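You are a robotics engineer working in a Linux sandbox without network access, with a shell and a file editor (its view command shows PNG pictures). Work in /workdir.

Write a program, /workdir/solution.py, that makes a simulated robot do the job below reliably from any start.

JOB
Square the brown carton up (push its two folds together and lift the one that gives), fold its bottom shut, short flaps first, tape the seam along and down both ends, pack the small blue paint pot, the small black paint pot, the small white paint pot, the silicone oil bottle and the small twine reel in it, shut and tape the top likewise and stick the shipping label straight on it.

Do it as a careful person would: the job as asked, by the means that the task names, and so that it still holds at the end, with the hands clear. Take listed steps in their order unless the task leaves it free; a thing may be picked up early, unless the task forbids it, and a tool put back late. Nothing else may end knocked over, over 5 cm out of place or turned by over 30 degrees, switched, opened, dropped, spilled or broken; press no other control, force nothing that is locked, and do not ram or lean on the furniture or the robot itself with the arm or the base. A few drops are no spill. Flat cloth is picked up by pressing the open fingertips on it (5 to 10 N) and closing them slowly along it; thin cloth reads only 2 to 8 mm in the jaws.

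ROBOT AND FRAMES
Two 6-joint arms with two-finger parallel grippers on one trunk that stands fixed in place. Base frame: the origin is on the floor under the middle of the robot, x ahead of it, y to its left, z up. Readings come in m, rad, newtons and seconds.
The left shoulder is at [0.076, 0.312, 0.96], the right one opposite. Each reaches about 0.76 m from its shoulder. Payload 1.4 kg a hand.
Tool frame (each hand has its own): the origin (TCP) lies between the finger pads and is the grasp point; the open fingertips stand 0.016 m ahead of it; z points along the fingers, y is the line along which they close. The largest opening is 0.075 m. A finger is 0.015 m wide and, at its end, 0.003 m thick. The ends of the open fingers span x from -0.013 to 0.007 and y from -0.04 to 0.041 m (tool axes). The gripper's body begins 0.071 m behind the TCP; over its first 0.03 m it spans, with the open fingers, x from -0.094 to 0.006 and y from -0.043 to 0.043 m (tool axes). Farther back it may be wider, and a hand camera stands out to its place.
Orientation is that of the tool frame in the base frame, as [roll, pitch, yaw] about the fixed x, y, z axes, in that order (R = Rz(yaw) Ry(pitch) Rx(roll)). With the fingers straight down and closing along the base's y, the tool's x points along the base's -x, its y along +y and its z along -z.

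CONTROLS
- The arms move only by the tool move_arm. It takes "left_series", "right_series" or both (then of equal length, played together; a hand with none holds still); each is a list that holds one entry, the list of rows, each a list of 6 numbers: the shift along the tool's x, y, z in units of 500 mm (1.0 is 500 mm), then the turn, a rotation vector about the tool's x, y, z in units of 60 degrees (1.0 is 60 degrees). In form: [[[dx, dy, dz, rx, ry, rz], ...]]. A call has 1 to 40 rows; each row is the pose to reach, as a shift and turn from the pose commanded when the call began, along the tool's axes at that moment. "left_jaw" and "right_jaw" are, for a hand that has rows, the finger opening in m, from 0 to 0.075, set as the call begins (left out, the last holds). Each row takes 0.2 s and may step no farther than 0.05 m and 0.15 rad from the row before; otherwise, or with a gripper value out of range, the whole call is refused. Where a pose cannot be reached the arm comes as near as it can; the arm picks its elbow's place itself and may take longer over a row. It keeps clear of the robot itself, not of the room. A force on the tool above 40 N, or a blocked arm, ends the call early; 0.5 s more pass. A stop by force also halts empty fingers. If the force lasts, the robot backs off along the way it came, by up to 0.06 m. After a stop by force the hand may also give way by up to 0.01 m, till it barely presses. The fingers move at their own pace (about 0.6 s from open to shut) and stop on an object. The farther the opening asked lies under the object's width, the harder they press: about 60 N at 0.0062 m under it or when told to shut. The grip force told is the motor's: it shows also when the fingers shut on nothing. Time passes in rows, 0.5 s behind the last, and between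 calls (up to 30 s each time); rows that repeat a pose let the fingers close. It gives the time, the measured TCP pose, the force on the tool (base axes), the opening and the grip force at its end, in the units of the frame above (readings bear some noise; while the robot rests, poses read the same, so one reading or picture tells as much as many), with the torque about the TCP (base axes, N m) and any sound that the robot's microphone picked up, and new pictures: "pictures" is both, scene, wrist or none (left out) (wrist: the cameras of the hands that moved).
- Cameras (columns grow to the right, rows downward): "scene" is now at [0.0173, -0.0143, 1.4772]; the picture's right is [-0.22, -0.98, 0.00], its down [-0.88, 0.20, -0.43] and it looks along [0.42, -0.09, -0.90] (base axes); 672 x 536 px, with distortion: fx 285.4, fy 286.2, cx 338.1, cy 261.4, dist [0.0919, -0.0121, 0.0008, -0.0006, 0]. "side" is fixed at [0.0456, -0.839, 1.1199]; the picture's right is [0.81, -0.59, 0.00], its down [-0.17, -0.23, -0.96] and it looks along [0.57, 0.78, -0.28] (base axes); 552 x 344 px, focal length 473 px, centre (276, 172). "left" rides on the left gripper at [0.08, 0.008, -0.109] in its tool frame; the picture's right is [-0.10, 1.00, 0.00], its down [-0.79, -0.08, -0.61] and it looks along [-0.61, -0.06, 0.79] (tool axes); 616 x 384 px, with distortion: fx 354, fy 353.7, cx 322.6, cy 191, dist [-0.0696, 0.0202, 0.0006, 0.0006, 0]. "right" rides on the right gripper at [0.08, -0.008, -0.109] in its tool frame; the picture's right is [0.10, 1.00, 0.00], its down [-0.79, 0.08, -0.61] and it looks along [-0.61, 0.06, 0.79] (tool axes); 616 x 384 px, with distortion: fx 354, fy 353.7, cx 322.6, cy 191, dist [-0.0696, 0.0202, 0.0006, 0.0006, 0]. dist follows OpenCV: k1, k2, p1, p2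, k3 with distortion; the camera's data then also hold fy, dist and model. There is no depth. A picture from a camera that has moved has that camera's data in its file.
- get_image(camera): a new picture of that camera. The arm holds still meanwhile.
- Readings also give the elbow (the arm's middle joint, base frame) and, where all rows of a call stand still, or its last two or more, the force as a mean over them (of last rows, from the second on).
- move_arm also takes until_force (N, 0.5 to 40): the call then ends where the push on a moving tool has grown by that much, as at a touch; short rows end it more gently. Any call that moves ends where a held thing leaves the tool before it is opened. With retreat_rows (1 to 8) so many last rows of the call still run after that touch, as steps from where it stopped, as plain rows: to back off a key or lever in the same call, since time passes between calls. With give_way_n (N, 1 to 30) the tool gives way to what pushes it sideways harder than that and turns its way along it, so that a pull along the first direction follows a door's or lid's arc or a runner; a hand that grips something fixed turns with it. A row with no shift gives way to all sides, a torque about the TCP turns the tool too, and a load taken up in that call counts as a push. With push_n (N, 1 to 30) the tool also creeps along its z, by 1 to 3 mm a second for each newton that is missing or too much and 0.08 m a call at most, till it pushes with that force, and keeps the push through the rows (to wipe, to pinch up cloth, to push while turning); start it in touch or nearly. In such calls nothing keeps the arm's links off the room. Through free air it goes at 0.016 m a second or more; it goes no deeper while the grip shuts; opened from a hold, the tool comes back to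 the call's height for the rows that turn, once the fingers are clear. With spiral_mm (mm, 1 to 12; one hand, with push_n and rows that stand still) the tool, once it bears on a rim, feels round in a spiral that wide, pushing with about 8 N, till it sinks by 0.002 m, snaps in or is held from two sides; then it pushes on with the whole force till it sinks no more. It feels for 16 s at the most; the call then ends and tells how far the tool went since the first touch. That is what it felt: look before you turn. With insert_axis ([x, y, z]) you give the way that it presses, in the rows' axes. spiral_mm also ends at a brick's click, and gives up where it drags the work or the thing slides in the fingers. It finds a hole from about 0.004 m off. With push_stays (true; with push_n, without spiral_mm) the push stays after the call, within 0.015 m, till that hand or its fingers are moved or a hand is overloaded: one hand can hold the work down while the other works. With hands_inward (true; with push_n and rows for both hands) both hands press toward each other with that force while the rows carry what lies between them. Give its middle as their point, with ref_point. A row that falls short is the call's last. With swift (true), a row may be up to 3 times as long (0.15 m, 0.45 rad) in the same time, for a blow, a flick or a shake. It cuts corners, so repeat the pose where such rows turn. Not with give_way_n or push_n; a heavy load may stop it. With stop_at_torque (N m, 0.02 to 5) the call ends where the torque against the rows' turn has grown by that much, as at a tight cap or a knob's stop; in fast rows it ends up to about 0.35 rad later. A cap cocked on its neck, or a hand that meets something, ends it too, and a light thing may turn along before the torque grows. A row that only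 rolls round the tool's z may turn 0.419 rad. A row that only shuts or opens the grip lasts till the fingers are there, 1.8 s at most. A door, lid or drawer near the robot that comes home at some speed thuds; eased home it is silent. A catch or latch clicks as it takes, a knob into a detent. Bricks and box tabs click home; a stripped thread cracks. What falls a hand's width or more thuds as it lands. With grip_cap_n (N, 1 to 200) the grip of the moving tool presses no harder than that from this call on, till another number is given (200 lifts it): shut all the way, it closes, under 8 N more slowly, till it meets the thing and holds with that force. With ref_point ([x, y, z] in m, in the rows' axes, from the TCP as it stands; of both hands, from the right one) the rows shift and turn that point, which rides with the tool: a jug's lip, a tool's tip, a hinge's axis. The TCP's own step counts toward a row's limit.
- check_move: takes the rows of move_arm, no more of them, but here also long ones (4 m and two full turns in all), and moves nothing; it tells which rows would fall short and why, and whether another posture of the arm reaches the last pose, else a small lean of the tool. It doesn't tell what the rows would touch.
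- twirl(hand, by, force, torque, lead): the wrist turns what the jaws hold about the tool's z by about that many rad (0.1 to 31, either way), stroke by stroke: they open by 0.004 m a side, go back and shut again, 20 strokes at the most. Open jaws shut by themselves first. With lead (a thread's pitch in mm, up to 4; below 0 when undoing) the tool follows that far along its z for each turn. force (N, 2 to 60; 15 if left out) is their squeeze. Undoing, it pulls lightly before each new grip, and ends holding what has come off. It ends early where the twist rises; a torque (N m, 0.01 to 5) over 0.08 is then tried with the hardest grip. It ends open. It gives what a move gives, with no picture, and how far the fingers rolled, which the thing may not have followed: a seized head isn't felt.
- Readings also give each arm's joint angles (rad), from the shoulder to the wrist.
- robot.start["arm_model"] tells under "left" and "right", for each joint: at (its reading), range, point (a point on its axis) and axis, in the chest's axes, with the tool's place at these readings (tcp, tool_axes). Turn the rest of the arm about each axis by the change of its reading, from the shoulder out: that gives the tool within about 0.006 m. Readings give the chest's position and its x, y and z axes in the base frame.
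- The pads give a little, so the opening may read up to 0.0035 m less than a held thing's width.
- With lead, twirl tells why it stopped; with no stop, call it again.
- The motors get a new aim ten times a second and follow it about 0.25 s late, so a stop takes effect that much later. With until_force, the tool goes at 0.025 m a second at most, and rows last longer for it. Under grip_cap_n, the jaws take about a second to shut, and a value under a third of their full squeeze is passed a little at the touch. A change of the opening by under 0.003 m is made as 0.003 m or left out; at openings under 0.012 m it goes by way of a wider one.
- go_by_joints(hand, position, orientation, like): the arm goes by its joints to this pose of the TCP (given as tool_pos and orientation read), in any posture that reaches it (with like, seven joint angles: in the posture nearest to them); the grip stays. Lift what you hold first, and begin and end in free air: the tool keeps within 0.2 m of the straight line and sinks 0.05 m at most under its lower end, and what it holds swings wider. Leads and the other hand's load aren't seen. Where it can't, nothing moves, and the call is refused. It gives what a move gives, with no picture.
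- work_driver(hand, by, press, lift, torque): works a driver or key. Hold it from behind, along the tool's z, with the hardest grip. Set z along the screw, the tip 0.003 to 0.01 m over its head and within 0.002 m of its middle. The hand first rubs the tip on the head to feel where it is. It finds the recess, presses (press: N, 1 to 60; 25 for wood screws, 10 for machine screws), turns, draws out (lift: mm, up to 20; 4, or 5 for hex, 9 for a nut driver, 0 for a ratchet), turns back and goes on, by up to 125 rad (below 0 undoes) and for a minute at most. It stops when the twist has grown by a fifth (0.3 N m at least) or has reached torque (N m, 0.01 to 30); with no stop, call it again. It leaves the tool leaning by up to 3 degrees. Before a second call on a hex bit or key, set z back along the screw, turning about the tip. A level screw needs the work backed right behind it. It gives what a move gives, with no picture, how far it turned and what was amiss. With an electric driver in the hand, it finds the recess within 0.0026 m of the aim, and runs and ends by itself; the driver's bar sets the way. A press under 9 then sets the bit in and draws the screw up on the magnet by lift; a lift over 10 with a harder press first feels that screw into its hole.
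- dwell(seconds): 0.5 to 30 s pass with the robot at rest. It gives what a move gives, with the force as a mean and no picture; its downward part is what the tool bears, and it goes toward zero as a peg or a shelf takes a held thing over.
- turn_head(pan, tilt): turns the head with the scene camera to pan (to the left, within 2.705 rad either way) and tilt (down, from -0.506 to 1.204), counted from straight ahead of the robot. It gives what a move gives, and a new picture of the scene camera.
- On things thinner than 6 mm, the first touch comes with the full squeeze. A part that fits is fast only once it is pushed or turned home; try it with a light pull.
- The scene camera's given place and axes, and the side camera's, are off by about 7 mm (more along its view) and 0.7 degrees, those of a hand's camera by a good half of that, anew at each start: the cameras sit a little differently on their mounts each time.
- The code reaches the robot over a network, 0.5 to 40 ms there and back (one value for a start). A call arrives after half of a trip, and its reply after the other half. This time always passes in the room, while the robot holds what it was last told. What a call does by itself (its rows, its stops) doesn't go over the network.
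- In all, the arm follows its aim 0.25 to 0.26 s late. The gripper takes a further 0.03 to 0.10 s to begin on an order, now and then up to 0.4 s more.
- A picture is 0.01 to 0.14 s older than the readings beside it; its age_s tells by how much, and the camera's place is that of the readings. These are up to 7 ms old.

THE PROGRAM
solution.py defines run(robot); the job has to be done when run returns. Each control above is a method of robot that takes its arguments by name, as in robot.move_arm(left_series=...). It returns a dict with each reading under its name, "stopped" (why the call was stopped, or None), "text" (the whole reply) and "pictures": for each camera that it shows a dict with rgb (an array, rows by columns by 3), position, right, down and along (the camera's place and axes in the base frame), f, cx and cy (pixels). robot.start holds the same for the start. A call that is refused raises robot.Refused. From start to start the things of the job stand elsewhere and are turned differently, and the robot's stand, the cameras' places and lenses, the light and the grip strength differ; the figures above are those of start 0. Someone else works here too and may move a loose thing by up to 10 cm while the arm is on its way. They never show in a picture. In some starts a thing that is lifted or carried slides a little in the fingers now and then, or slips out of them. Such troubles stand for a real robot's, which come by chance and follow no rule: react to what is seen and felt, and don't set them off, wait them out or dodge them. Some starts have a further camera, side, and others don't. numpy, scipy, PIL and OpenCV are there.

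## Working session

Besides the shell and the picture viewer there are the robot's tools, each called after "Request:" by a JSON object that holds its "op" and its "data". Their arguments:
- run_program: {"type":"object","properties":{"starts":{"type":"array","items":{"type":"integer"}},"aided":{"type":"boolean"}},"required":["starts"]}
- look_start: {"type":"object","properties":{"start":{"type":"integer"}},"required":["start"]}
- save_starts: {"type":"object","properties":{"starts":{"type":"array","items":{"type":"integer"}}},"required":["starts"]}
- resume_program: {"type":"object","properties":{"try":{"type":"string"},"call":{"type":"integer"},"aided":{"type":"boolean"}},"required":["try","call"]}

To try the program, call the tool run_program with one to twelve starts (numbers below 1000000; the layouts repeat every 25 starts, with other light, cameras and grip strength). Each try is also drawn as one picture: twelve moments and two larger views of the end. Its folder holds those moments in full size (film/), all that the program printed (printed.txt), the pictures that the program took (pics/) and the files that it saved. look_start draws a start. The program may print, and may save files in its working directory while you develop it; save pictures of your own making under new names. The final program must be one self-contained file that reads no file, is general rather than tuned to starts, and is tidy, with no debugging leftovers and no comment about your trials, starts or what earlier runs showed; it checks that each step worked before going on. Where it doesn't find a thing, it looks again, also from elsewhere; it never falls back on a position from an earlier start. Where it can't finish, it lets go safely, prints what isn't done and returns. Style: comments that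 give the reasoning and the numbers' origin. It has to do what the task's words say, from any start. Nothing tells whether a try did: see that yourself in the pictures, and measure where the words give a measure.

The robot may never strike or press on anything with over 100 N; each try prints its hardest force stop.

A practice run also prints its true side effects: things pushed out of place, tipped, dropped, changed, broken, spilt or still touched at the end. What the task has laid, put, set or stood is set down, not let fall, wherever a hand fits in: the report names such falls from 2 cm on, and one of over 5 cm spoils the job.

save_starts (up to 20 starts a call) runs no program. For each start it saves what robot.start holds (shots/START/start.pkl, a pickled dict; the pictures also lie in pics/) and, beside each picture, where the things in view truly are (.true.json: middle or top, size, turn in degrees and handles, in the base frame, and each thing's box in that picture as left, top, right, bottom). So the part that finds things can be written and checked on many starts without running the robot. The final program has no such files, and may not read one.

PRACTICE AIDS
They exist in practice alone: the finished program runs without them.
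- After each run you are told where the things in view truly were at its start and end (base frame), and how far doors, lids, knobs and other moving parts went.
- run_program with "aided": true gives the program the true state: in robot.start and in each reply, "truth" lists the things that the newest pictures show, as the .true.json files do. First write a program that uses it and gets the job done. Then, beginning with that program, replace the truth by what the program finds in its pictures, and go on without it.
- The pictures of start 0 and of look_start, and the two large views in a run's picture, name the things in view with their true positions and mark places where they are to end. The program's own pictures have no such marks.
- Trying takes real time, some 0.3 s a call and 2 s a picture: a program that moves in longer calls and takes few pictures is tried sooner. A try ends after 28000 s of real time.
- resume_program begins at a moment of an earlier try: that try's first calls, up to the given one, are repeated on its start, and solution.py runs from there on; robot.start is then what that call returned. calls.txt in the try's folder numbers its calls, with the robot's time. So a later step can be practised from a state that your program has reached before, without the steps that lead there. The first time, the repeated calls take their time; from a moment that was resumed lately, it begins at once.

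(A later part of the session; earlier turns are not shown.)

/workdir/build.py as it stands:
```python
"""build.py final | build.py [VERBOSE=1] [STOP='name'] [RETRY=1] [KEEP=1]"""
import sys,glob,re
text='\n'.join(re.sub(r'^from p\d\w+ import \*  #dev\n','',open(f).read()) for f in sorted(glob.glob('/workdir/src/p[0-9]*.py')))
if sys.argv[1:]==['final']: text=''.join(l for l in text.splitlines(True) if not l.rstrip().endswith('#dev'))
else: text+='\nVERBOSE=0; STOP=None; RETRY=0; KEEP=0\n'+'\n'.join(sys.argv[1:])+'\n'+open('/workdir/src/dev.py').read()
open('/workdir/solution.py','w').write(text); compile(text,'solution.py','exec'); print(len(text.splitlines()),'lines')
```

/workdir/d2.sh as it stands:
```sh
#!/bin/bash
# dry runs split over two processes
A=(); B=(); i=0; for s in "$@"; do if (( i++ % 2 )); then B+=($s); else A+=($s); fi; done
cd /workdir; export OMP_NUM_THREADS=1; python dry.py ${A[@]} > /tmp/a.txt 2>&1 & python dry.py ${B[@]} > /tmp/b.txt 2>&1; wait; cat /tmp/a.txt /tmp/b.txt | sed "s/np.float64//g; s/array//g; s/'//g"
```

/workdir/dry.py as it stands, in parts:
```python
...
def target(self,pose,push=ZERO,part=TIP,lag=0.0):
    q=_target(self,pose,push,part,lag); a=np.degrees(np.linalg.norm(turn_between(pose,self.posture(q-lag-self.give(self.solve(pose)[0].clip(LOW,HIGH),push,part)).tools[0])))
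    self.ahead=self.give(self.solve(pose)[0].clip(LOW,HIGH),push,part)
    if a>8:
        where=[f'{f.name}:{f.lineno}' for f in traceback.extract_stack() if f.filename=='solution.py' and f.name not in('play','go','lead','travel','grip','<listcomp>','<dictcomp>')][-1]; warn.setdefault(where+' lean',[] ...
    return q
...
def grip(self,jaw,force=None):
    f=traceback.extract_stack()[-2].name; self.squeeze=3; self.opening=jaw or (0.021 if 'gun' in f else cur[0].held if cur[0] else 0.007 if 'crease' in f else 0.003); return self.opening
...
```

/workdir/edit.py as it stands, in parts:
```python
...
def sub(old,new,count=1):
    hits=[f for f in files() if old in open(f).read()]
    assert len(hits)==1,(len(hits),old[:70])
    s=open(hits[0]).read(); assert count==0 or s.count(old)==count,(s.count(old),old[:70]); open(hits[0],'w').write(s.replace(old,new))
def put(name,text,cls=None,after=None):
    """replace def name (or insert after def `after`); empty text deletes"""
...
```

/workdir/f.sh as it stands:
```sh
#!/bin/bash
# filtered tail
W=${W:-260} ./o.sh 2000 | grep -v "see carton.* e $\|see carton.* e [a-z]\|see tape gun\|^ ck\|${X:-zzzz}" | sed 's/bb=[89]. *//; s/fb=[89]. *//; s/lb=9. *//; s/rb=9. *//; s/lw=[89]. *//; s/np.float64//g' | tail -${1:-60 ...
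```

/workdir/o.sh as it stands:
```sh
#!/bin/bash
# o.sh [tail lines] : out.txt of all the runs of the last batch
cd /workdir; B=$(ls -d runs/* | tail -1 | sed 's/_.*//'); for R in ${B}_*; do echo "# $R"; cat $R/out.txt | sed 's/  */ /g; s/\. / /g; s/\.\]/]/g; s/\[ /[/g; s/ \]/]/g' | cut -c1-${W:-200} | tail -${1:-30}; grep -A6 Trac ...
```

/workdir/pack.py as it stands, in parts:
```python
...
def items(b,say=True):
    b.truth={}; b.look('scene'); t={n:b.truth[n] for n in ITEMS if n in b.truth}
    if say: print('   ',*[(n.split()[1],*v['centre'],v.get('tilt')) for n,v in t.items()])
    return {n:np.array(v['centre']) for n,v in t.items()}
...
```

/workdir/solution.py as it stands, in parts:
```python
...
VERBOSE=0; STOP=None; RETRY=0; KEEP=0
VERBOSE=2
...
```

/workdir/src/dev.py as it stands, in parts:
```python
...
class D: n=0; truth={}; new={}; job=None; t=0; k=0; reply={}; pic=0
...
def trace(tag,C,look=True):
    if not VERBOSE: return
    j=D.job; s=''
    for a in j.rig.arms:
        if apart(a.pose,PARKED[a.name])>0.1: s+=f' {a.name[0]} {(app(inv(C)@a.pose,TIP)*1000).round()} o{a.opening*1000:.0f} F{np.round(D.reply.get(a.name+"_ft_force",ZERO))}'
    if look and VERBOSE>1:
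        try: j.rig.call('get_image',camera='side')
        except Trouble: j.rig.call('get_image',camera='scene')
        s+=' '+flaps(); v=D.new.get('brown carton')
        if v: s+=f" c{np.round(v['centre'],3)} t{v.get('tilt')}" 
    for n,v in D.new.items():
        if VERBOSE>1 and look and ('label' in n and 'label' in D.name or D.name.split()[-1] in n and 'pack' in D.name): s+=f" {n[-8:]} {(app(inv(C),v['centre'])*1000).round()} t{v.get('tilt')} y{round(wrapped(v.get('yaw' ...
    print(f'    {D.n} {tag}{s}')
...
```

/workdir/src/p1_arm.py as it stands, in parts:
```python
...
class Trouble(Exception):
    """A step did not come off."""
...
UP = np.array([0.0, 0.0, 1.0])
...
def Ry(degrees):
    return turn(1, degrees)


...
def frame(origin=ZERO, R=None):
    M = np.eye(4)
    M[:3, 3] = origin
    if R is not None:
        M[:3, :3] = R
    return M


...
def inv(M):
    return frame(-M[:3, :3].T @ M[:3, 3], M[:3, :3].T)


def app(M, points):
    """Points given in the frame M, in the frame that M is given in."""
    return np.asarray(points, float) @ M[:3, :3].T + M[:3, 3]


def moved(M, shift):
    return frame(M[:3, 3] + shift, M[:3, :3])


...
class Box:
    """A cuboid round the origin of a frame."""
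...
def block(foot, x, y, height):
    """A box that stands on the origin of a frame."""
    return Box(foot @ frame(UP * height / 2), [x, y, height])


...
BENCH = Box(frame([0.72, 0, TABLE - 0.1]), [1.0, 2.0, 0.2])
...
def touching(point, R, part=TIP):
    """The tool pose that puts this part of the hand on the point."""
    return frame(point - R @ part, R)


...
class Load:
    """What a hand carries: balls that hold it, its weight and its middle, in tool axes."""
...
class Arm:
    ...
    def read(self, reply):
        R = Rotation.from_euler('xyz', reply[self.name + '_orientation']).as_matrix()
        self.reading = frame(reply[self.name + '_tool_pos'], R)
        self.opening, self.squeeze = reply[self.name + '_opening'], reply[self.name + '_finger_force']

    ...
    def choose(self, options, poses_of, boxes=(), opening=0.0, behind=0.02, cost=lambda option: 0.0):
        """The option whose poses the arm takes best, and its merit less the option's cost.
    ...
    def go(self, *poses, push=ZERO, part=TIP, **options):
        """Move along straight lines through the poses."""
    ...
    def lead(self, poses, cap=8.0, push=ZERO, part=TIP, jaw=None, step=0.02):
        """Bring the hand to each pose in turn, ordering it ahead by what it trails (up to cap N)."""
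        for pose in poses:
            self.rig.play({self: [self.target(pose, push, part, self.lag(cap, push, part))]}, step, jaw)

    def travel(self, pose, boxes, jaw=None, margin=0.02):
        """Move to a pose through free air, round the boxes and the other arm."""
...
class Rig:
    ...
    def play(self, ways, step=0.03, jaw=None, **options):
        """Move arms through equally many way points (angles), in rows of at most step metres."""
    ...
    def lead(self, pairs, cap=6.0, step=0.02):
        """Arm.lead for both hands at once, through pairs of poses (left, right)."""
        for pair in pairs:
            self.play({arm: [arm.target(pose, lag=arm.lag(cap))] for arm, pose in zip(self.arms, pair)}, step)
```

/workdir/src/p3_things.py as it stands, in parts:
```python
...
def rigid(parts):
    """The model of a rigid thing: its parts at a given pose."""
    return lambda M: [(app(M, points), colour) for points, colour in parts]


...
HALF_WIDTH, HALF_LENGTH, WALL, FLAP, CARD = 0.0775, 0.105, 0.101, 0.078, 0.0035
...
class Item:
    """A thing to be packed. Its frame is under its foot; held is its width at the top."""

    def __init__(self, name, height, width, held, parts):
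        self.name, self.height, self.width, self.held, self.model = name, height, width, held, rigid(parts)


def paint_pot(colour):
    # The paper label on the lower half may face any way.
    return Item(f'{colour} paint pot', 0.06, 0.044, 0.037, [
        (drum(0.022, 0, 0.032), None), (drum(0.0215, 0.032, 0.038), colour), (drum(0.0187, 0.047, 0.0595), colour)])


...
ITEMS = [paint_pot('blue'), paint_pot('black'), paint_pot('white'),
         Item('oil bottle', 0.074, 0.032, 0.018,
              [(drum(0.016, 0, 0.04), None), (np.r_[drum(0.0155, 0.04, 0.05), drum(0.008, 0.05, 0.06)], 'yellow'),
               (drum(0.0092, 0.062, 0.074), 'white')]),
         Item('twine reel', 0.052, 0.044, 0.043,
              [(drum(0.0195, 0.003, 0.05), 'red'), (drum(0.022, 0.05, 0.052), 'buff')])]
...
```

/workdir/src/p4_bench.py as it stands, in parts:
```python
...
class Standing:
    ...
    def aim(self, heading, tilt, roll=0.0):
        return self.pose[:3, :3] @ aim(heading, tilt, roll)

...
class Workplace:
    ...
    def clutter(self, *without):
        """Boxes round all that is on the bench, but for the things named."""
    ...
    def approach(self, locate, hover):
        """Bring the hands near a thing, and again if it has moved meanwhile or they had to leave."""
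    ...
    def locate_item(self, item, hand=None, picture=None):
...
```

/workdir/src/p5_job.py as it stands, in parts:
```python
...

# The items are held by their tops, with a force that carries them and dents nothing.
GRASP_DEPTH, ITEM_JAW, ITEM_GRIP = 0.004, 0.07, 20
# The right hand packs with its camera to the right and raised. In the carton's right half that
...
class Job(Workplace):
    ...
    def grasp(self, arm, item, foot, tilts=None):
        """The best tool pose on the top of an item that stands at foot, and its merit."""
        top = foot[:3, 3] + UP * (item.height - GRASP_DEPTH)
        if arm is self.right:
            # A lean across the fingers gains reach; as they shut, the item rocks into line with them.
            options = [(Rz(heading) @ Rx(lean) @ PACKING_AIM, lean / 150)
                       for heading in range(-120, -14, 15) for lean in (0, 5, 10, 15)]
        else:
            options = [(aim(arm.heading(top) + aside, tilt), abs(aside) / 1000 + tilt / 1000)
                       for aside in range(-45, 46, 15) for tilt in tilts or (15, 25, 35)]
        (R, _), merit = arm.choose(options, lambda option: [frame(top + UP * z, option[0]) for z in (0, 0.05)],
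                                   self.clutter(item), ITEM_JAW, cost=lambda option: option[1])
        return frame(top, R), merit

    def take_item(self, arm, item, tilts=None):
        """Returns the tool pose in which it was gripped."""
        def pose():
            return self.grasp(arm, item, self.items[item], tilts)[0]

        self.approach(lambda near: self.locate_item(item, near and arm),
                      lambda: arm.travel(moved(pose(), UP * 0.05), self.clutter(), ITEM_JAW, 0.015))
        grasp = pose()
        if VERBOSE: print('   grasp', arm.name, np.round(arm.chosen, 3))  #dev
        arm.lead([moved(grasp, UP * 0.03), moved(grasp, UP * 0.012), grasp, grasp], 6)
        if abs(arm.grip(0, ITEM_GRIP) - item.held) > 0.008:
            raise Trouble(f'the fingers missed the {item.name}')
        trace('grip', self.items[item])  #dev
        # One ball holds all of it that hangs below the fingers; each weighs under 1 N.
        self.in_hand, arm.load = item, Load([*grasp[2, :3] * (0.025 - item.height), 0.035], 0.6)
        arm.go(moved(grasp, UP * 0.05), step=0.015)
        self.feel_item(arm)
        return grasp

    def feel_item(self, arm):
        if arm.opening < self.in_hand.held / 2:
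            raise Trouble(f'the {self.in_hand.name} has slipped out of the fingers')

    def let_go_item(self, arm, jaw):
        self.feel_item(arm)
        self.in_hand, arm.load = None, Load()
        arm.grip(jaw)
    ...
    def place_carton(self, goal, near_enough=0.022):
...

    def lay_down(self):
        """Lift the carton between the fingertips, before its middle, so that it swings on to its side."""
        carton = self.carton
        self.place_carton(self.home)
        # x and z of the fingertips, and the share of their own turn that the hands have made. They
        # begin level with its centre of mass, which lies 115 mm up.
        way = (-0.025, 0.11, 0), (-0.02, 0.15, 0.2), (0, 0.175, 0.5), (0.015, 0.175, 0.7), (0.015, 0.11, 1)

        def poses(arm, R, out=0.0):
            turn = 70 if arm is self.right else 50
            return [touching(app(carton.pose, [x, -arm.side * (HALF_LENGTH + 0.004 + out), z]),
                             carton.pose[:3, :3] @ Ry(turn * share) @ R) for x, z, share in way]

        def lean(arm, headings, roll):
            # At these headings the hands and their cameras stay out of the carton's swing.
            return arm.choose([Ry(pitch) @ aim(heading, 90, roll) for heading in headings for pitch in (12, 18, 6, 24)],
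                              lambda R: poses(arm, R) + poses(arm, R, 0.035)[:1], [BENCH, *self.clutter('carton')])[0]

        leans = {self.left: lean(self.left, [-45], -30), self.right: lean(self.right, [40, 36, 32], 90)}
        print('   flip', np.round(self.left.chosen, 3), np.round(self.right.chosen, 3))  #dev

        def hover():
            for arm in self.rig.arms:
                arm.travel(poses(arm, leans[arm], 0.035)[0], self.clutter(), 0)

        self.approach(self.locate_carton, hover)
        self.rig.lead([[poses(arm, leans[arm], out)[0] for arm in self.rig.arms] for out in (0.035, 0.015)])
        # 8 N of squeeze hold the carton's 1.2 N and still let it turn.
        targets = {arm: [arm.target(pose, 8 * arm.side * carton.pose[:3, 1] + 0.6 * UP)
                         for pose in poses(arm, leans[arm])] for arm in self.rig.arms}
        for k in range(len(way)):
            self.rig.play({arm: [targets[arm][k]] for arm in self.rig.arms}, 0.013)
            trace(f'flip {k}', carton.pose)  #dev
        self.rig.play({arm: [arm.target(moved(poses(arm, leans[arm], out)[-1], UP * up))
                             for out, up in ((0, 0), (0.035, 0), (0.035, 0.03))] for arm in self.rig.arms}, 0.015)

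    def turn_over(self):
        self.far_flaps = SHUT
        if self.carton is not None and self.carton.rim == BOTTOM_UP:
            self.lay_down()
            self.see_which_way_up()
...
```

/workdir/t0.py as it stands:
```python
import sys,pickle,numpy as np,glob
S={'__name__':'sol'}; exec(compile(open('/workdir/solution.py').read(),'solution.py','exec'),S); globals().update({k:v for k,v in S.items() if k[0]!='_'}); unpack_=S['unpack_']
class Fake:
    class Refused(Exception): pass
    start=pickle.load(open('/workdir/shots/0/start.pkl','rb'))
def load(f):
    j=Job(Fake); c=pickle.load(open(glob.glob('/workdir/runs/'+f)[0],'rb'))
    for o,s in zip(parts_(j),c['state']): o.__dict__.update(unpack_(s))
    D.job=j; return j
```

```bash
cd /workdir && X="see .* pot\|see oil\|see twine\|flip" ./f.sh 100
```

```text
# runs/087_start0
resumed /workdir/runs/086_start0/ck0446.pkl
== 446 t643 (0s) turn the carton over
 451 see carton [0.462 -0.226] -3 [90 90 90 88 90] 0.96 0.83 0.6 e [-1 11] 
 end 196 [0.04 -0.107 0.048] [0.096 -0.107 0.1] [0.068 -0.107 0.072]
 tilt 70 [-0.398 0.063]
 471 see carton [0.529 -0.163] -22 [90] 0.97 0.85 1.8 e [-0 18] 2 
 473 see carton [0.529 -0.164] -23 [91] 0.96 0.58 2.5 e [0 17] 1 bt=2 
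 480 tip 18 r [99 68 194] o2 F[0 -0 -2] bt=-3 c[0.529 -0.185 0.757] t17
 482 tip 24 r [-56 -4 211] o2 F[1 0 0] bt=-3 c[0.34 -0.253 0.771] t31
 484 tip 36 r [-13 -4 214] o2 F[-1 0 0] bt=-2 c[0.346 -0.253 0.779] t43
 487 up r [167 -7 139] o20 F[-5 -0 2] c[0.406 -0.255 0.793] t90
 490 out r [166 -10 177] o60 F[-1 -0 -0] c[0.405 -0.255 0.792] t90
 end 189 [-0.024 -0.107 0] [0.072 -0.107 0.144] [0 -0.107 0.028]
== 497 t721 (74s) pack the blue paint pot
 499 UNSURE oil bottle [0.418 0.134] 0 0.00 -0.00 10.0 e [5 -75] 0 
 499 UNSURE twine reel [0.399 0.222] 0 0.33 0.08 1.7 e [-29 102] 0 
 relay [0.432 0.045 0.74] 127 [15] [(-0.02), (-0.0)]
 grasp left [0.901 0.012]
 509 grip l [6 -1 39] o37 F[-1 0 1] c[0.405 -0.255 0.792] t90 aint pot [17 -13 30] t0 y-89 aint pot [28 -92 30] t0 y-81 aint pot [41 -169 30] t0 y-73
 515 set l [6 -4 42] o36 F[-1 1 2] c[0.405 -0.255 0.792] t90 aint pot [10 -11 30] t1 y60 aint pot [67 132 36] t0 y-81 aint pot [80 55 36] t0 y-73
 grasp right [0.176 0.016]
 527 grip r [0 1 44] o36 F[0 -0 1] c[0.405 -0.255 0.792] t90 aint pot [7 -12 30] t0 y60 aint pot [65 133 36] t0 y-81 aint pot [78 56 36] t0 y-73
 530 see carton [0.48 -0.234] 3 [93 1 1 -3 -3] 0.98 0.86 0.6 e [-5 14] 
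 537 in r [34 -77 51] o36 F[0 -0 2] c[0.405 -0.255 0.792] t90 aint pot [35 -89 40] t14 y16 aint pot [43 409 36] t0 y-84 aint pot [52 332 36] t0 y-76
== 540 t785 (132s) pack the black paint pot
 relay [0.462 0.03 0.74] 127 [15] [(-0.02), (0.0)]
 546 UNSURE black paint pot [0.486 0.193] 0 0.38 0.47 1.5 e [-13 16] 0 
 grasp left [0.747 0.021]
 553 grip l [3 -6 39] o36 F[0 -0 3] c[0.405 -0.255 0.792] t90 aint pot [45 -511 31] t0 y18 aint pot [15 -15 30] t0 y-81 aint pot [27 -92 30] t0 y-73
 559 set l [5 -3 41] o36 F[-2 1 4] c[0.405 -0.255 0.792] t90 aint pot [68 -349 37] t0 y18 aint pot [10 -13 30] t0 y-55 aint pot [50 70 36] t0 y-73
 565 UNSURE black paint pot [0.462 0.032] 0 0.17 -0.02 2.7 e [38 52] 0 
 grasp right [0.205 0.032]
 574 grip r [-1 1 42] o36 F[-1 -1 1] c[0.405 -0.255 0.792] t90 aint pot [113 -308 37] t0 y18 aint pot [5 -10 30] t0 y-55 aint pot [95 111 36] t0 y-73
 577 see carton [0.48 -0.234] 3 [93 2 1 -3 -3] 0.98 0.80 0.6 e [-5 15] 
 584 in r [-25 -75 59] o36 F[0 0 -0] c[0.406 -0.255 0.794] t91 aint pot [46 -88 38] t1 y15 aint pot [-30 -86 49] t12 y-71 aint pot [51 332 36] t0 y-76
== 587 t850 (195s) pack the white paint pot
 relay [0.462 0.045 0.74] 127 [15] [(-0.02), (0.0)]
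 grasp left [0.71 0.033]
 599 grip l [6 -4 39] o38 F[-0 -0 2] c[0.406 -0.255 0.792] t90 aint pot [27 -434 31] t0 y18 aint pot [-55 -437 31] t0 y-64 aint pot [9 -13 30] t0 y-73
 605 set l [8 -7 50] o36 F[-2 1 -0] bt=-1 c[0.406 -0.255 0.792] t90 aint pot [69 -364 37] t0 y18 aint pot [-13 -367 37] t0 y-64 aint pot [9 -14 39] t1 y-82
 grasp right [0.262 0.022]
 617 grip r [-1 0 39] o36 F[0 0 0] bt=-1 c[0.406 -0.255 0.792] t90 aint pot [67 -360 37] t0 y18 aint pot [4 -12 30] t0 y-82
 620 see carton [0.48 -0.234] 3 [93 2 1 -6 -3] 0.99 0.71 0.6 e [-5 14] bt=-1 
 627 in r [33 -11 49] o36 F[-1 0 0] bt=-1 c[0.406 -0.255 0.792] t90 aint pot [46 -88 37] t0 y15 aint pot [35 -23 42] t14 y39
== 630 t912 (250s) pack the oil bottle
 relay [0.372 0.06 0.74] 126 [15] [(-0.02), (0.0)]
 636 UNSURE oil bottle [0.402 0.226] 0 0.06 0.39 3.2 e [-11 17] 0 
 grasp left [0.95 0.029]
 643 grip l [10 -3 57] o25 F[-1 -0 6] c[0.406 -0.255 0.792] t90 l bottle [12 -11 37] t1 y-80
FAILED 644 a move was stopped in row 3 (left hand): the held thing left the tool; the commanded pose is now the measured one ['<lambda>:2138', 'pack:1934', 'relay:1917', 'take_item:1891', 'go:437', 'play:507']
```

```bash
cd /workdir && ./f.sh 200 | grep "flip" | cut -c1-150; python - <<'E'
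import cv2,glob,numpy as np
R='runs/087_start0/'
def P(cam): return sorted(glob.glob(R+f'pics/*{cam}.png'),key=lambda s:int(s.split('/')[-1].split('_')[0]))
O=sorted(glob.glob(R+'o0*.jpg')); g=lambda n:[f for f in O if f'/o{n:04d}' in f]
ends=[f for f in O if 462<int(f.split('/o')[-1][:4])<470 or 493<int(f.split('/o')[-1][:4])<498]
I=[cv2.imread(f) for f in (ends[-3],ends[-1],g(546)[0],g(636)[0])]
d=cv2.imread(P('side')[-1]); a=cv2.resize(d[110:200,70:190],(347,260),interpolation=cv2.INTER_CUBIC); w=cv2.resize(cv2.imread(P('left')[-1]),(417,260))
row=np.hstack([a,w,np.zeros((260,1040-764,3),np.uint8)])
cv2.imwrite('v/m.png',np.vstack([np.hstack(I),row]))
E
```

```text
 flip [0.183 0.039] [0.268 0.073]
 455 flip 0 l [-14 115 123] o0 F[0 9 1] r [-31 -114 108] o0 F[-0 -10 -1] c[0.55 -0.252 0.871] t90
 457 flip 1 l [-8 121 139] o0 F[-0 8 -2] r [-27 -110 146] o0 F[-1 -8 -0] 
 459 flip 2 l [13 121 162] o0 F[1 8 -2] r [-3 -109 169] o0 F[-1 -9 -1] 
 461 flip 3 l [34 117 198] o0 F[-1 9 -0] r [12 -113 171] o0 F[-4 -7 -2] c[0.435 -0.212 0.807] t33
 463 flip 4 l [11 72 166] o0 F[-3 2 0] r [13 -72 166] o0 F[-2 1 9] bt=5 c[0.532 -0.237 0.742] t0
```

View /workdir/v/m.png

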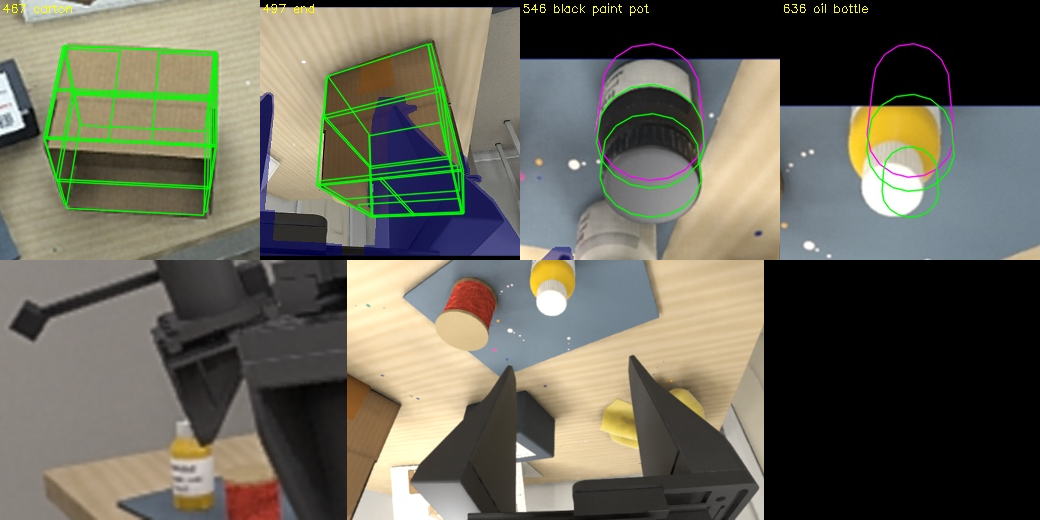

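```bash
cd /workdir && cat > /tmp/t.py <<'E'
exec(open('/workdir/t0.py').read())
j=load('087*/ck0446.pkl'); C=j.home
way = (-0.02, 0.105, 0), (-0.015, 0.14, 0.25), (0, 0.162, 0.6), (0.015, 0.11, 1)
slab=Box(C@frame([0,0,0.15]),[0.34,0.21,0.3])
for arm,H in ((j.left,(-45,-55,-65,-75)),(j.right,(40,50,60,70))):
  for turn in (0,30,60):
    for h in H:
        def poses(R,out=0): return [touching(app(C,[x,-arm.side*(HALF_LENGTH+0.004+out),z]),C[:3,:3]@Ry(turn*s)@R) for x,z,s in way]
        o=[(p,r) for p in (-10,0,10,20,30,45,60) for r in range(-120,121,30)]
        (p,r),m=arm.choose(o,lambda o:poses(Ry(o[0])@aim(h,90,o[1])),[BENCH,slab,*j.clutter('carton')],behind=-0.025)
        print(arm.name[0],turn,h,(p,r),np.round(arm.chosen,3),end=' | ')
    print()
import glob
p,what,M,sh,t=pickle.load(open(glob.glob('/workdir/runs/087*/see0636*')[0],'rb')); print(app(inv(p['pose']),M[:3,3]+UP*0.07),p['pose'][:3,2])
E
python /tmp/t.py
```

```text
l 0 -45 (10, -30) [0.16  0.023] | l 0 -55 (10, -30) [0.13  0.027] | l 0 -65 (10, -30) [0.127 0.024] | l 0 -75 (10, -60) [0.128 0.018] | 
l 30 -45 (10, -30) [0.16  0.022] | l 30 -55 (10, -30) [0.13  0.027] | l 30 -65 (10, -30) [0.127 0.024] | l 30 -75 (10, -60) [0.128 0.029] | 
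l 60 -45 (10, -30) [0.16  0.022] | l 60 -55 (10, -30) [0.13  0.027] | l 60 -65 (10, -30) [0.127 0.024] | l 60 -75 (10, -60) [0.128 0.03 ] | 
r 0 40 (10, 0) [0.287 0.018] | r 0 50 (10, -30) [0.128 0.015] | r 0 60 (20, 0) [0.183 0.024] | r 0 70 (30, -120) [-0.259  0.035] | 
r 30 40 (10, 0) [0.287 0.018] | r 30 50 (10, -30) [0.128 0.015] | r 30 60 (20, 0) [0.187 0.024] | r 30 70 (45, 120) [-0.387  0.014] | 
r 60 40 (10, 0) [0.287 0.018] | r 60 50 (10, 30) [0.124 0.026] | r 60 60 (10, 120) [-0.016  0.02 ] | r 60 70 (20, 120) [-0.427 -0.003] | 
[-0.004 -0.059  0.159] [ 0.773 -0.244 -0.585]
```

```bash
cd /workdir && cat > /tmp/e.py <<'E'
from edit import *
put('lay_down','''
    def lay_down(self):
        """Lift the carton between the fingertips, before its middle, so that it swings on to its side."""
        carton = self.carton
        self.place_carton(self.home)
        # x and z of the fingertips, and the hands' own turn. They begin just under its centre of
        # mass, 115 mm up, and rise no higher than its far edge needs to pass under them.
        way = (-0.02, 0.108, 0), (-0.015, 0.14, 12), (0, 0.162, 30), (0.01, 0.15, 42), (0.015, 0.105, 50)

        def poses(arm, lean, out=0.0):
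            heading, pitch, roll = lean
            return [touching(app(carton.pose, [x, -arm.side * (HALF_LENGTH + 0.004 + out), z]),
                             carton.pose[:3, :3] @ Ry(pitch + by) @ aim(heading, 90, roll)) for x, z, by in way]

        def lean(arm):
            # The hand stays out of the carton's swing. The more squarely it faces it, the less it slips.
            swing = block(carton.pose, 0.34, 2 * HALF_LENGTH, 0.3)
            return arm.choose(itertools.product(arm.side * np.arange(40, 66, 5), (10, 20, 30), range(-90, 91, 30)),
                              lambda lean: poses(arm, lean) + poses(arm, lean, 0.035)[:1],
                              [BENCH, swing, *self.clutter('carton')], behind=-0.025,
                              cost=lambda lean: (lean[1] - abs(lean[0])) / 400)[0]

        leans = {arm: lean(arm) for arm in self.rig.arms}
        print('   flip', *leans.values(), np.round(self.left.chosen, 3), np.round(self.right.chosen, 3))  #dev

        def hover():
            for arm in self.rig.arms:
                arm.travel(poses(arm, leans[arm], 0.035)[0], self.clutter(), 0)

        self.approach(self.locate_carton, hover)
        self.rig.lead([[poses(arm, leans[arm], out)[0] for arm in self.rig.arms] for out in (0.035, 0.015, 0.005)])
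        # 7 N of squeeze hold the carton's 1.2 N and still let it turn.
        targets = {arm: [arm.target(pose, 7 * arm.side * carton.pose[:3, 1] + 0.6 * UP)
                         for pose in poses(arm, leans[arm])] for arm in self.rig.arms}
        self.rig.play({arm: way[:1] for arm, way in targets.items()}, 0.013)
        trace('flip 0', carton.pose)  #dev
        self.rig.play({arm: way[1:] for arm, way in targets.items()}, 0.013)
        trace('flip 1', carton.pose)  #dev
        self.rig.play({arm: [arm.target(moved(poses(arm, leans[arm], out)[-1], UP * up))
                             for out, up in ((0, 0), (0.035, 0), (0.035, 0.03))] for arm in self.rig.arms}, 0.015)
''','Job')
sub('''    """A thing to be packed. Its frame is under its foot; held is its width at the top."""

    def __init__(self, name, height, width, held, parts):
        self.name, self.height, self.width, self.held, self.model = name, height, width, held, rigid(parts)
''','''    """A thing to be packed, with its frame under its foot.

    It is taken by its top, with the TCP at the height grip; held is its width there.
    """

    def __init__(self, name, height, width, grip, held, parts):
        self.name, self.height, self.width, self.model = name, height, width, rigid(parts)
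        self.grip, self.held = grip, held
''')
sub("paint pot', 0.06, 0.044, 0.037, [","paint pot', 0.06, 0.044, 0.056, 0.037, [")
sub("Item('oil bottle', 0.074, 0.032, 0.018,","Item('oil bottle', 0.074, 0.032, 0.077, 0.018,")
sub("Item('twine reel', 0.052, 0.044, 0.043,","Item('twine reel', 0.052, 0.044, 0.048, 0.043,")
sub("UP * (item.height - GRASP_DEPTH)","UP * item.grip",2)
sub("""# The items are held by their tops, with a force that carries them and dents nothing.
GRASP_DEPTH, ITEM_JAW, ITEM_GRIP = 0.004, 0.07, 20""","""ITEM_JAW, ITEM_GRIP = 0.07, 20  # that force carries the items and dents none""")
put('take_item','''
    def take_item(self, arm, item, tilts=None):
        def pose():
            return self.grasp(arm, item, self.items[item], tilts)[0]

        def hover():
            # 20 mm toward the camera's side, so that it sees the whole item.
            arm.travel(moved(pose() @ frame([0.02, 0, 0]), UP * 0.05), self.clutter(), ITEM_JAW, 0.015)

        self.approach(lambda near: self.locate_item(item, near and arm), hover)
        grasp = pose()
        if VERBOSE: print('   grasp', arm.name, np.round(arm.chosen, 3))  #dev
        arm.lead([moved(grasp, UP * z) for z in (0.04, 0.025, 0.01, 0, 0)], 6)
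        if arm.grip(0, ITEM_GRIP) > item.held + 0.004:
            # Too deep: the fingertips are on its shoulder.
            arm.grip(0.06)
            arm.lead([moved(grasp, UP * 0.006)] * 2, 6)
            arm.grip(0)
        if abs(arm.opening - item.held) > 0.005:
            raise Trouble(f'the fingers missed the {item.name}')
        trace('grip', self.items[item])  #dev
        # One ball holds all of it that hangs below the fingers; each weighs under 1 N.
        self.in_hand, arm.load = item, Load([*grasp[2, :3] * (0.02 - item.grip), 0.032], 0.6)
        arm.go(moved(grasp, UP * 0.05), step=0.015)
        self.feel_item(arm)
''','Job')
sub("""s+=f" {n[-8:]} {""","""s+=f" {n[-3:]} {""")
sub("""D.name.split()[-1] in n and 'pack' in D.name""","""D.name[9:] in n and 'pack' in D.name""")
sub("""        if v: s+=f" c{np.round(v['centre'],3)} t{v.get('tilt')}" ""","""        if v and not('pack' in D.name or 'label' in D.name): s+=f" c{np.round(v['centre'],3)} t{v.get('tilt')}" """)
E
python /tmp/e.py && python build.py VERBOSE=2 && ONLY=over ./d2.sh 0 19 2 9 | grep -v "^ *grasp\|^ *ck\|tilt" | cut -c1-250 | sed 's/rest.*home//; s/np.int64//g'
```

```text
2251 lines
# 0    [ 0.46  -0.225]
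   flip ((-65), 10, -30) ((55), 20, 90) [0.129 0.026] [0.157 0.033]
    {}
# 2    [ 0.46  -0.263]
   flip ((-65), 10, -30) ((40), 10, 0) [0.198 0.027] [0.113 0.021]
    {}
# 19    [ 0.46  -0.293]
   flip ((-60), 30, 90) ((40), 20, 0) [0.501 0.015] [0.224 0.016]
    {lay_down:2123 room: -5}
# 9    [ 0.46  -0.228]
   flip ((-65), 10, -30) ((55), 20, 90) [0.134 0.026] [0.141 0.031]
    {}
```

Request:
{"op": "resume_program", "data": {"try": "085_start0", "call": 446, "aided": true}}

```text
start 0: the program ran to its end; ended at 1190 s after 397 calls; force stops 0; side effects: small twine reel was let fall 2 cm into its place; picture: runs/088_start0/film.png
truly, at the start (base frame, m): brown carton middle [0.503, -0.131, 0.742], turned -96.0 degrees; small blue paint pot middle [0.487, 0.254, 0.776], turned -89.0 degrees; brown carton inside top [0.459, -0.126, 0.821], turned -96.0 degrees; small black paint pot middle [0.499, 0.177, 0.776], turned -81.0 degrees; small white paint pot middle [0.512, 0.1, 0.776], turned -73.0 degrees; silicone oil bottle middle [0.413, 0.209, 0.783], turned -81.0 degrees; small twine reel middle [0.428, 0.12, 0.772], turned 99.0 degrees; shipping label middle [0.621, 0.033, 0.815], turned -87.0 degrees; brown carton left bottom flap middle [0.42, -0.095, 0.748], turned to 0.0 degrees (shut 90.0, open 0.0); brown carton front bottom flap middle [0.414, -0.122, 0.742], turned to 0.0 degrees (shut 90.0, open 0.0); brown carton back bottom flap middle [0.397, -0.276, 0.751], turned to 0.0 degrees (shut 90.0, open 0.0); brown carton left wall middle [0.506, -0.104, 0.748], turned to 2.0 degrees (shut 90.0, open 0.0); brown carton right bottom flap middle [0.398, -0.303, 0.744], turned to -0.0 degrees (shut 90.0, open 0.0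); brown carton back wall middle [0.487, -0.285, 0.751], turned to 178.0 degrees (shut 90.0, open 0.0); brown carton right wall middle [0.484, -0.313, 0.744], turned to 2.0 degrees (shut 90.0, open 0.0); brown carton left top flap middle [0.592, -0.113, 0.748], turned to 0.0 degrees (shut 90.0, open 0.0)
truly, at the end (base frame, m): brown carton middle [0.402, -0.229, 0.792], turned 85.0 degrees; silicone oil bottle middle [0.477, -0.298, 0.763], turned -164.0 degrees; small twine reel middle [0.442, -0.248, 0.772], turned 25.0 degrees; shipping label middle [0.621, 0.033, 0.815], turned -87.0 degrees; brown carton right wall middle [0.49, -0.126, 0.792], turned to 87.5 degrees (shut 90.0, open 0.0); brown carton left wall middle [0.473, -0.339, 0.792], turned to 87.5 degrees (shut 90.0, open 0.0); brown carton left top flap middle [0.475, -0.299, 0.84], turned to 88.7 degrees (shut 90.0, open 0.0); brown carton right top flap middle [0.489, -0.165, 0.836], turned to 94.7 degrees (shut 90.0, open 0.0); brown carton front top flap middle [0.432, -0.232, 0.869], turned to 48.1 degrees (shut 90.0, open 0.0); brown carton back top flap middle [0.536, -0.233, 0.874], turned to 38.8 degrees (shut 90.0, open 0.0); brown carton front bottom flap middle [0.442, -0.232, 0.742], turned to 90.0 degrees (shut 90.0, open 0.0); brown carton back bottom flap middle [0.522, -0.232, 0.742], turned to 90.0 degrees (shut 90.0, open 0.0); brown carton back wall middle [0.561, -0.235, 0.792], turned to 92.5 degrees (shut 90.0, open 0.0); label feeder middle [0.647, 0.035, 0.777], turned -87.0 degrees; order board middle [0.458, 0.17, 0.743], turned -81.0 degrees; red tape gun middle [0.368, -0.744, 0.769], turned -1.0 degrees
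truly, parts that move: brown carton left bottom flap turns from 90 (shut) to 0 (open) degrees: 0 at the start, 0 to 93.3 on the way, 89.7 at the end; brown carton front bottom flap turns from 90 (shut) to 0 (open) degrees: 0 at the start, 0 to 90.3 on the way, 90 at the end; brown carton back bottom flap turns from 90 (shut) to 0 (open) degrees: 0 at the start, 0 to 90.4 on the way, 90 at the end; brown carton left wall turns from 90 (shut) to 0 (open) degrees: 2 at the start, 2 to 87.5 on the way, 87.5 at the end; brown carton right bottom flap turns from 90 (shut) to 0 (open) degrees: -0 at the start, -0 to 94.7 on the way, 91.8 at the end; brown carton back wall turns from 90 (shut) to 0 (open) degrees: 178 at the start, 92.5 to 178 on the way, 92.5 at the end; brown carton right wall turns from 90 (shut) to 0 (open) degrees: 2 at the start, 2 to 87.5 on the way, 87.5 at the end; brown carton left top flap turns from 90 (shut) to 0 (open) degrees: 0 at the start, 0 to 108 on the way, 88.7 at the end
```

```bash
cd /workdir && W=600 X="see .* pot\|see oil\|see twine\|grasp\|grip . \|set l\|relay\|UNSURE oil bottle .0.418\|UNSURE twine reel .0.399" ./f.sh 100
```

```text
# runs/088_start0
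resumed /workdir/runs/087_start0/ck0446.pkl
== 446 t643 (0s) turn the carton over
 flip (np.int64(-65), 10, -60) (np.int64(50), 10, 0) [0.151 0.026] [0.136 0.018]
 451 see carton [0.462 -0.226] -3 [90 90 90 87 90] 0.96 0.83 0.6 e [-1 11] 
 456 flip 0 l [-15 110 117] o0 F[-1 7 -0] r [-22 -112 106] o0 F[0 -7 1] 
 458 flip 1 l [27 110 129] o0 F[-1 7 0] r [15 -111 110] o0 F[-2 -6 1] c[0.428 -0.229 0.786] t42
 end 201 [-0.028 -0.107 0] [0.072 -0.107 0.16] [0 -0.107 0.028]
== 465 t680 (35s) pack the blue paint pot
 470 see carton [0.524 -0.225] 0 [93 -0 2 -4 -3] 1.00 0.91 0.6 e [-5 15] 
 474 wrung l [27 117 65] o0 F[1 3 -2] r [12 -112 68] o0 F[1 -4 -1] pot [60 476 36] t0 y87
 512 see carton [0.477 -0.217] -5 [93 -2 1 -4 -2] 0.98 0.84 0.6 e [-5 14] 
 519 in r [35 -74 57] o36 F[-2 0 -0] pot [37 -88 50] t15 y-44
== 522 t773 (117s) pack the black paint pot
 528 UNSURE black paint pot [0.485 0.192] 0 0.41 0.50 1.7 e [-14 15] 0 
 548 UNSURE black paint pot [0.462 0.03] 0 0.19 -0.01 1.9 e [33 47] 0 
 561 see carton [0.477 -0.217] -5 [93 -2 1 -4 -2] 0.98 0.81 0.6 e [-5 14] 
 568 in r [-24 -73 60] o36 F[-2 -0 0] pot [-25 -85 52] t11 y81
== 571 t839 (180s) pack the white paint pot
 606 see carton [0.478 -0.217] -6 [93 -2 1 -6 -2] 0.99 0.72 0.6 e [-5 14] bt=-1 
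 613 in r [34 -11 51] o36 F[0 -0 0] bt=-1 pot [37 -26 44] t14 y40
== 616 t902 (237s) pack the oil bottle
 655 see carton [0.478 -0.217] -5 [93 -2 1 -6 -2] 0.99 0.78 0.6 e [-5 14] bt=-1 
 662 in r [-0 -43 71] o19 F[1 1 4] bt=-1 tle [-1 -55 44] t1 y28
== 665 t974 (302s) pack the twine reel
 680 see carton [0.478 -0.217] -6 [94 -2 1 -5 -2] 0.99 0.68 0.6 e [-5 14] bt=-1 
 687 in r [-23 -4 57] o41 F[-2 -1 2] bt=-4 eel [-23 -23 62] t27 y26
== 690 t1011 (335s) fold the top flaps
 way 1 (-10, 90, (0.03)) [0.752 0.016]
 694 see carton [0.478 -0.217] -5 [93 -2 1 -5 -2] 0.93 0.61 0.6 e [-5 14] bt=-1 
 700 bent 2.9 r [-23 75 147] o31 F[-2 2 6] bt=-1 rt=26 c[0.404 -0.225 0.792] t90
 705 left r [-19 57 214] o70 F[-0 -0 -0] bt=-1 rt=12 c[0.404 -0.226 0.792] t90
 706 see carton [0.478 -0.218] -5 [94 -2 22 -6 -1] 0.99 0.60 0.6 e [-5 14] bt=-1 rt=12 
 708 see carton [0.478 -0.217] -5 [94 -2 22 -6 -1] 1.00 0.61 0.7 e [-5 15] bt=-1 rt=12 
 717 56 r [-33 89 161] o75 F[-0 1 3] bt=-1 rt=47 c[0.404 -0.233 0.792] t90
 727 128 r [-36 102 70] o75 F[1 -3 2] bt=-1 rt=128 c[0.401 -0.22 0.792] t90
 734 pinched 3.5 r [-31 111 64] o11 F[-0 1 0] bt=-1 rt=169 c[0.401 -0.211 0.792] t90
 738 out r [-41 99 182] o60 F[1 -0 -1] bt=-1 rt=95 c[0.401 -0.211 0.792] t90
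 way 3 (20, -90, (0.0)) [0.371 0.02]
 744 see carton [0.474 -0.208] -9 [94 -4 95 -6 -2] 0.99 0.69 0.6 e [-5 14] bt=-1 rt=95 
 750 bent 2.0 r [5 -70 148] o14 F[-4 -0 7] bt=-1 lt=34 rt=95 c[0.402 -0.206 0.792] t90
 755 left r [6 -62 236] o68 F[-3 -1 -1] bt=-1 lt=19 rt=95 c[0.404 -0.207 0.792] t90
 756 see carton [0.477 -0.204] -9 [94 1 95 -7 22] 1.00 0.67 0.6 e [-6 14] bt=-1 lt=19 rt=95 
 758 see carton [0.477 -0.204] -9 [94 1 95 -6 22] 0.96 0.79 0.6 e [-6 14] bt=-1 lt=19 rt=95 
 768 half r [40 -66 133] o0 F[1 -3 4] bt=-1 lt=57 rt=95 c[0.404 -0.207 0.792] t90
 774 down r [18 -38 87] o0 F[2 2 1] bt=-1 lt=106 rt=95 c[0.403 -0.207 0.792] t90
 775 see carton [0.477 -0.203] -9 [94 1 95 -6 90] 1.00 0.69 0.6 e [-5 15] bt=-1 lt=106 rt=95 
 788 half l [-28 29 155] o0 F[-3 1 11] r [45 -37 94] o0 F[4 -0 -0] bt=-1 ft=44 lt=99 rt=95 c[0.412 -0.205 0.792] t90
 794 down l [-27 34 112] o0 F[0 -3 10] r [36 -39 92] o0 F[1 -0 2] bt=-1 ft=91 lt=101 rt=95 c[0.411 -0.205 0.792] t90
 804 see carton [0.482 -0.208] -14 [93 51 96 -6 90] 0.99 0.93 0.6 e [-6 14] bt=-1 ft=50 lt=89 rt=95 
 808 wrung l [29 119 67] o0 F[2 4 -0] r [12 -109 78] o0 F[-2 -6 -1] bt=-1 ft=50 lt=89 rt=95 c[0.406 -0.22 0.792] t90
 way 2 (50, 90, -0.08) [0.437 0.139]
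 815 see carton [0.48 -0.215] -8 [93 53 96 -5 89] 0.98 0.92 0.6 e [-5 14] bt=-1 ft=50 lt=89 rt=95 
 821 bent 2.7 r [47 -63 157] o29 F[2 -2 6] bt=23 ft=50 lt=89 rt=95 c[0.398 -0.214 0.792] t90
 826 far r [32 -68 117] o4 F[-0 1 16] bt=74 ft=50 lt=89 rt=95 c[0.398 -0.215 0.794] t90
 833 left r [8 -63 218] o30 F[0 -0 -1] bt=39 ft=48 lt=89 rt=95 c[0.398 -0.214 0.792] t90
== 835 t1173 (513s) tape the first half of the top seam
 840 see carton [0.475 -0.213] -13 [96 56 96 51 89] 0.89 0.89 0.8 e [-1 13] bt=39 ft=48 lt=89 rt=95 
 STOP stopped in row 11 (left hand): the arm was blocked (hand on something outside); the comman
FAILED 843 a move was stopped in row 11 (left hand): the arm was blocked (hand on something outside); the commanded pose is now the measured one ['tape_half:1824', 'place_carton:2228', 'place_carton:2083', 'wring:2067', 'play:507']
```

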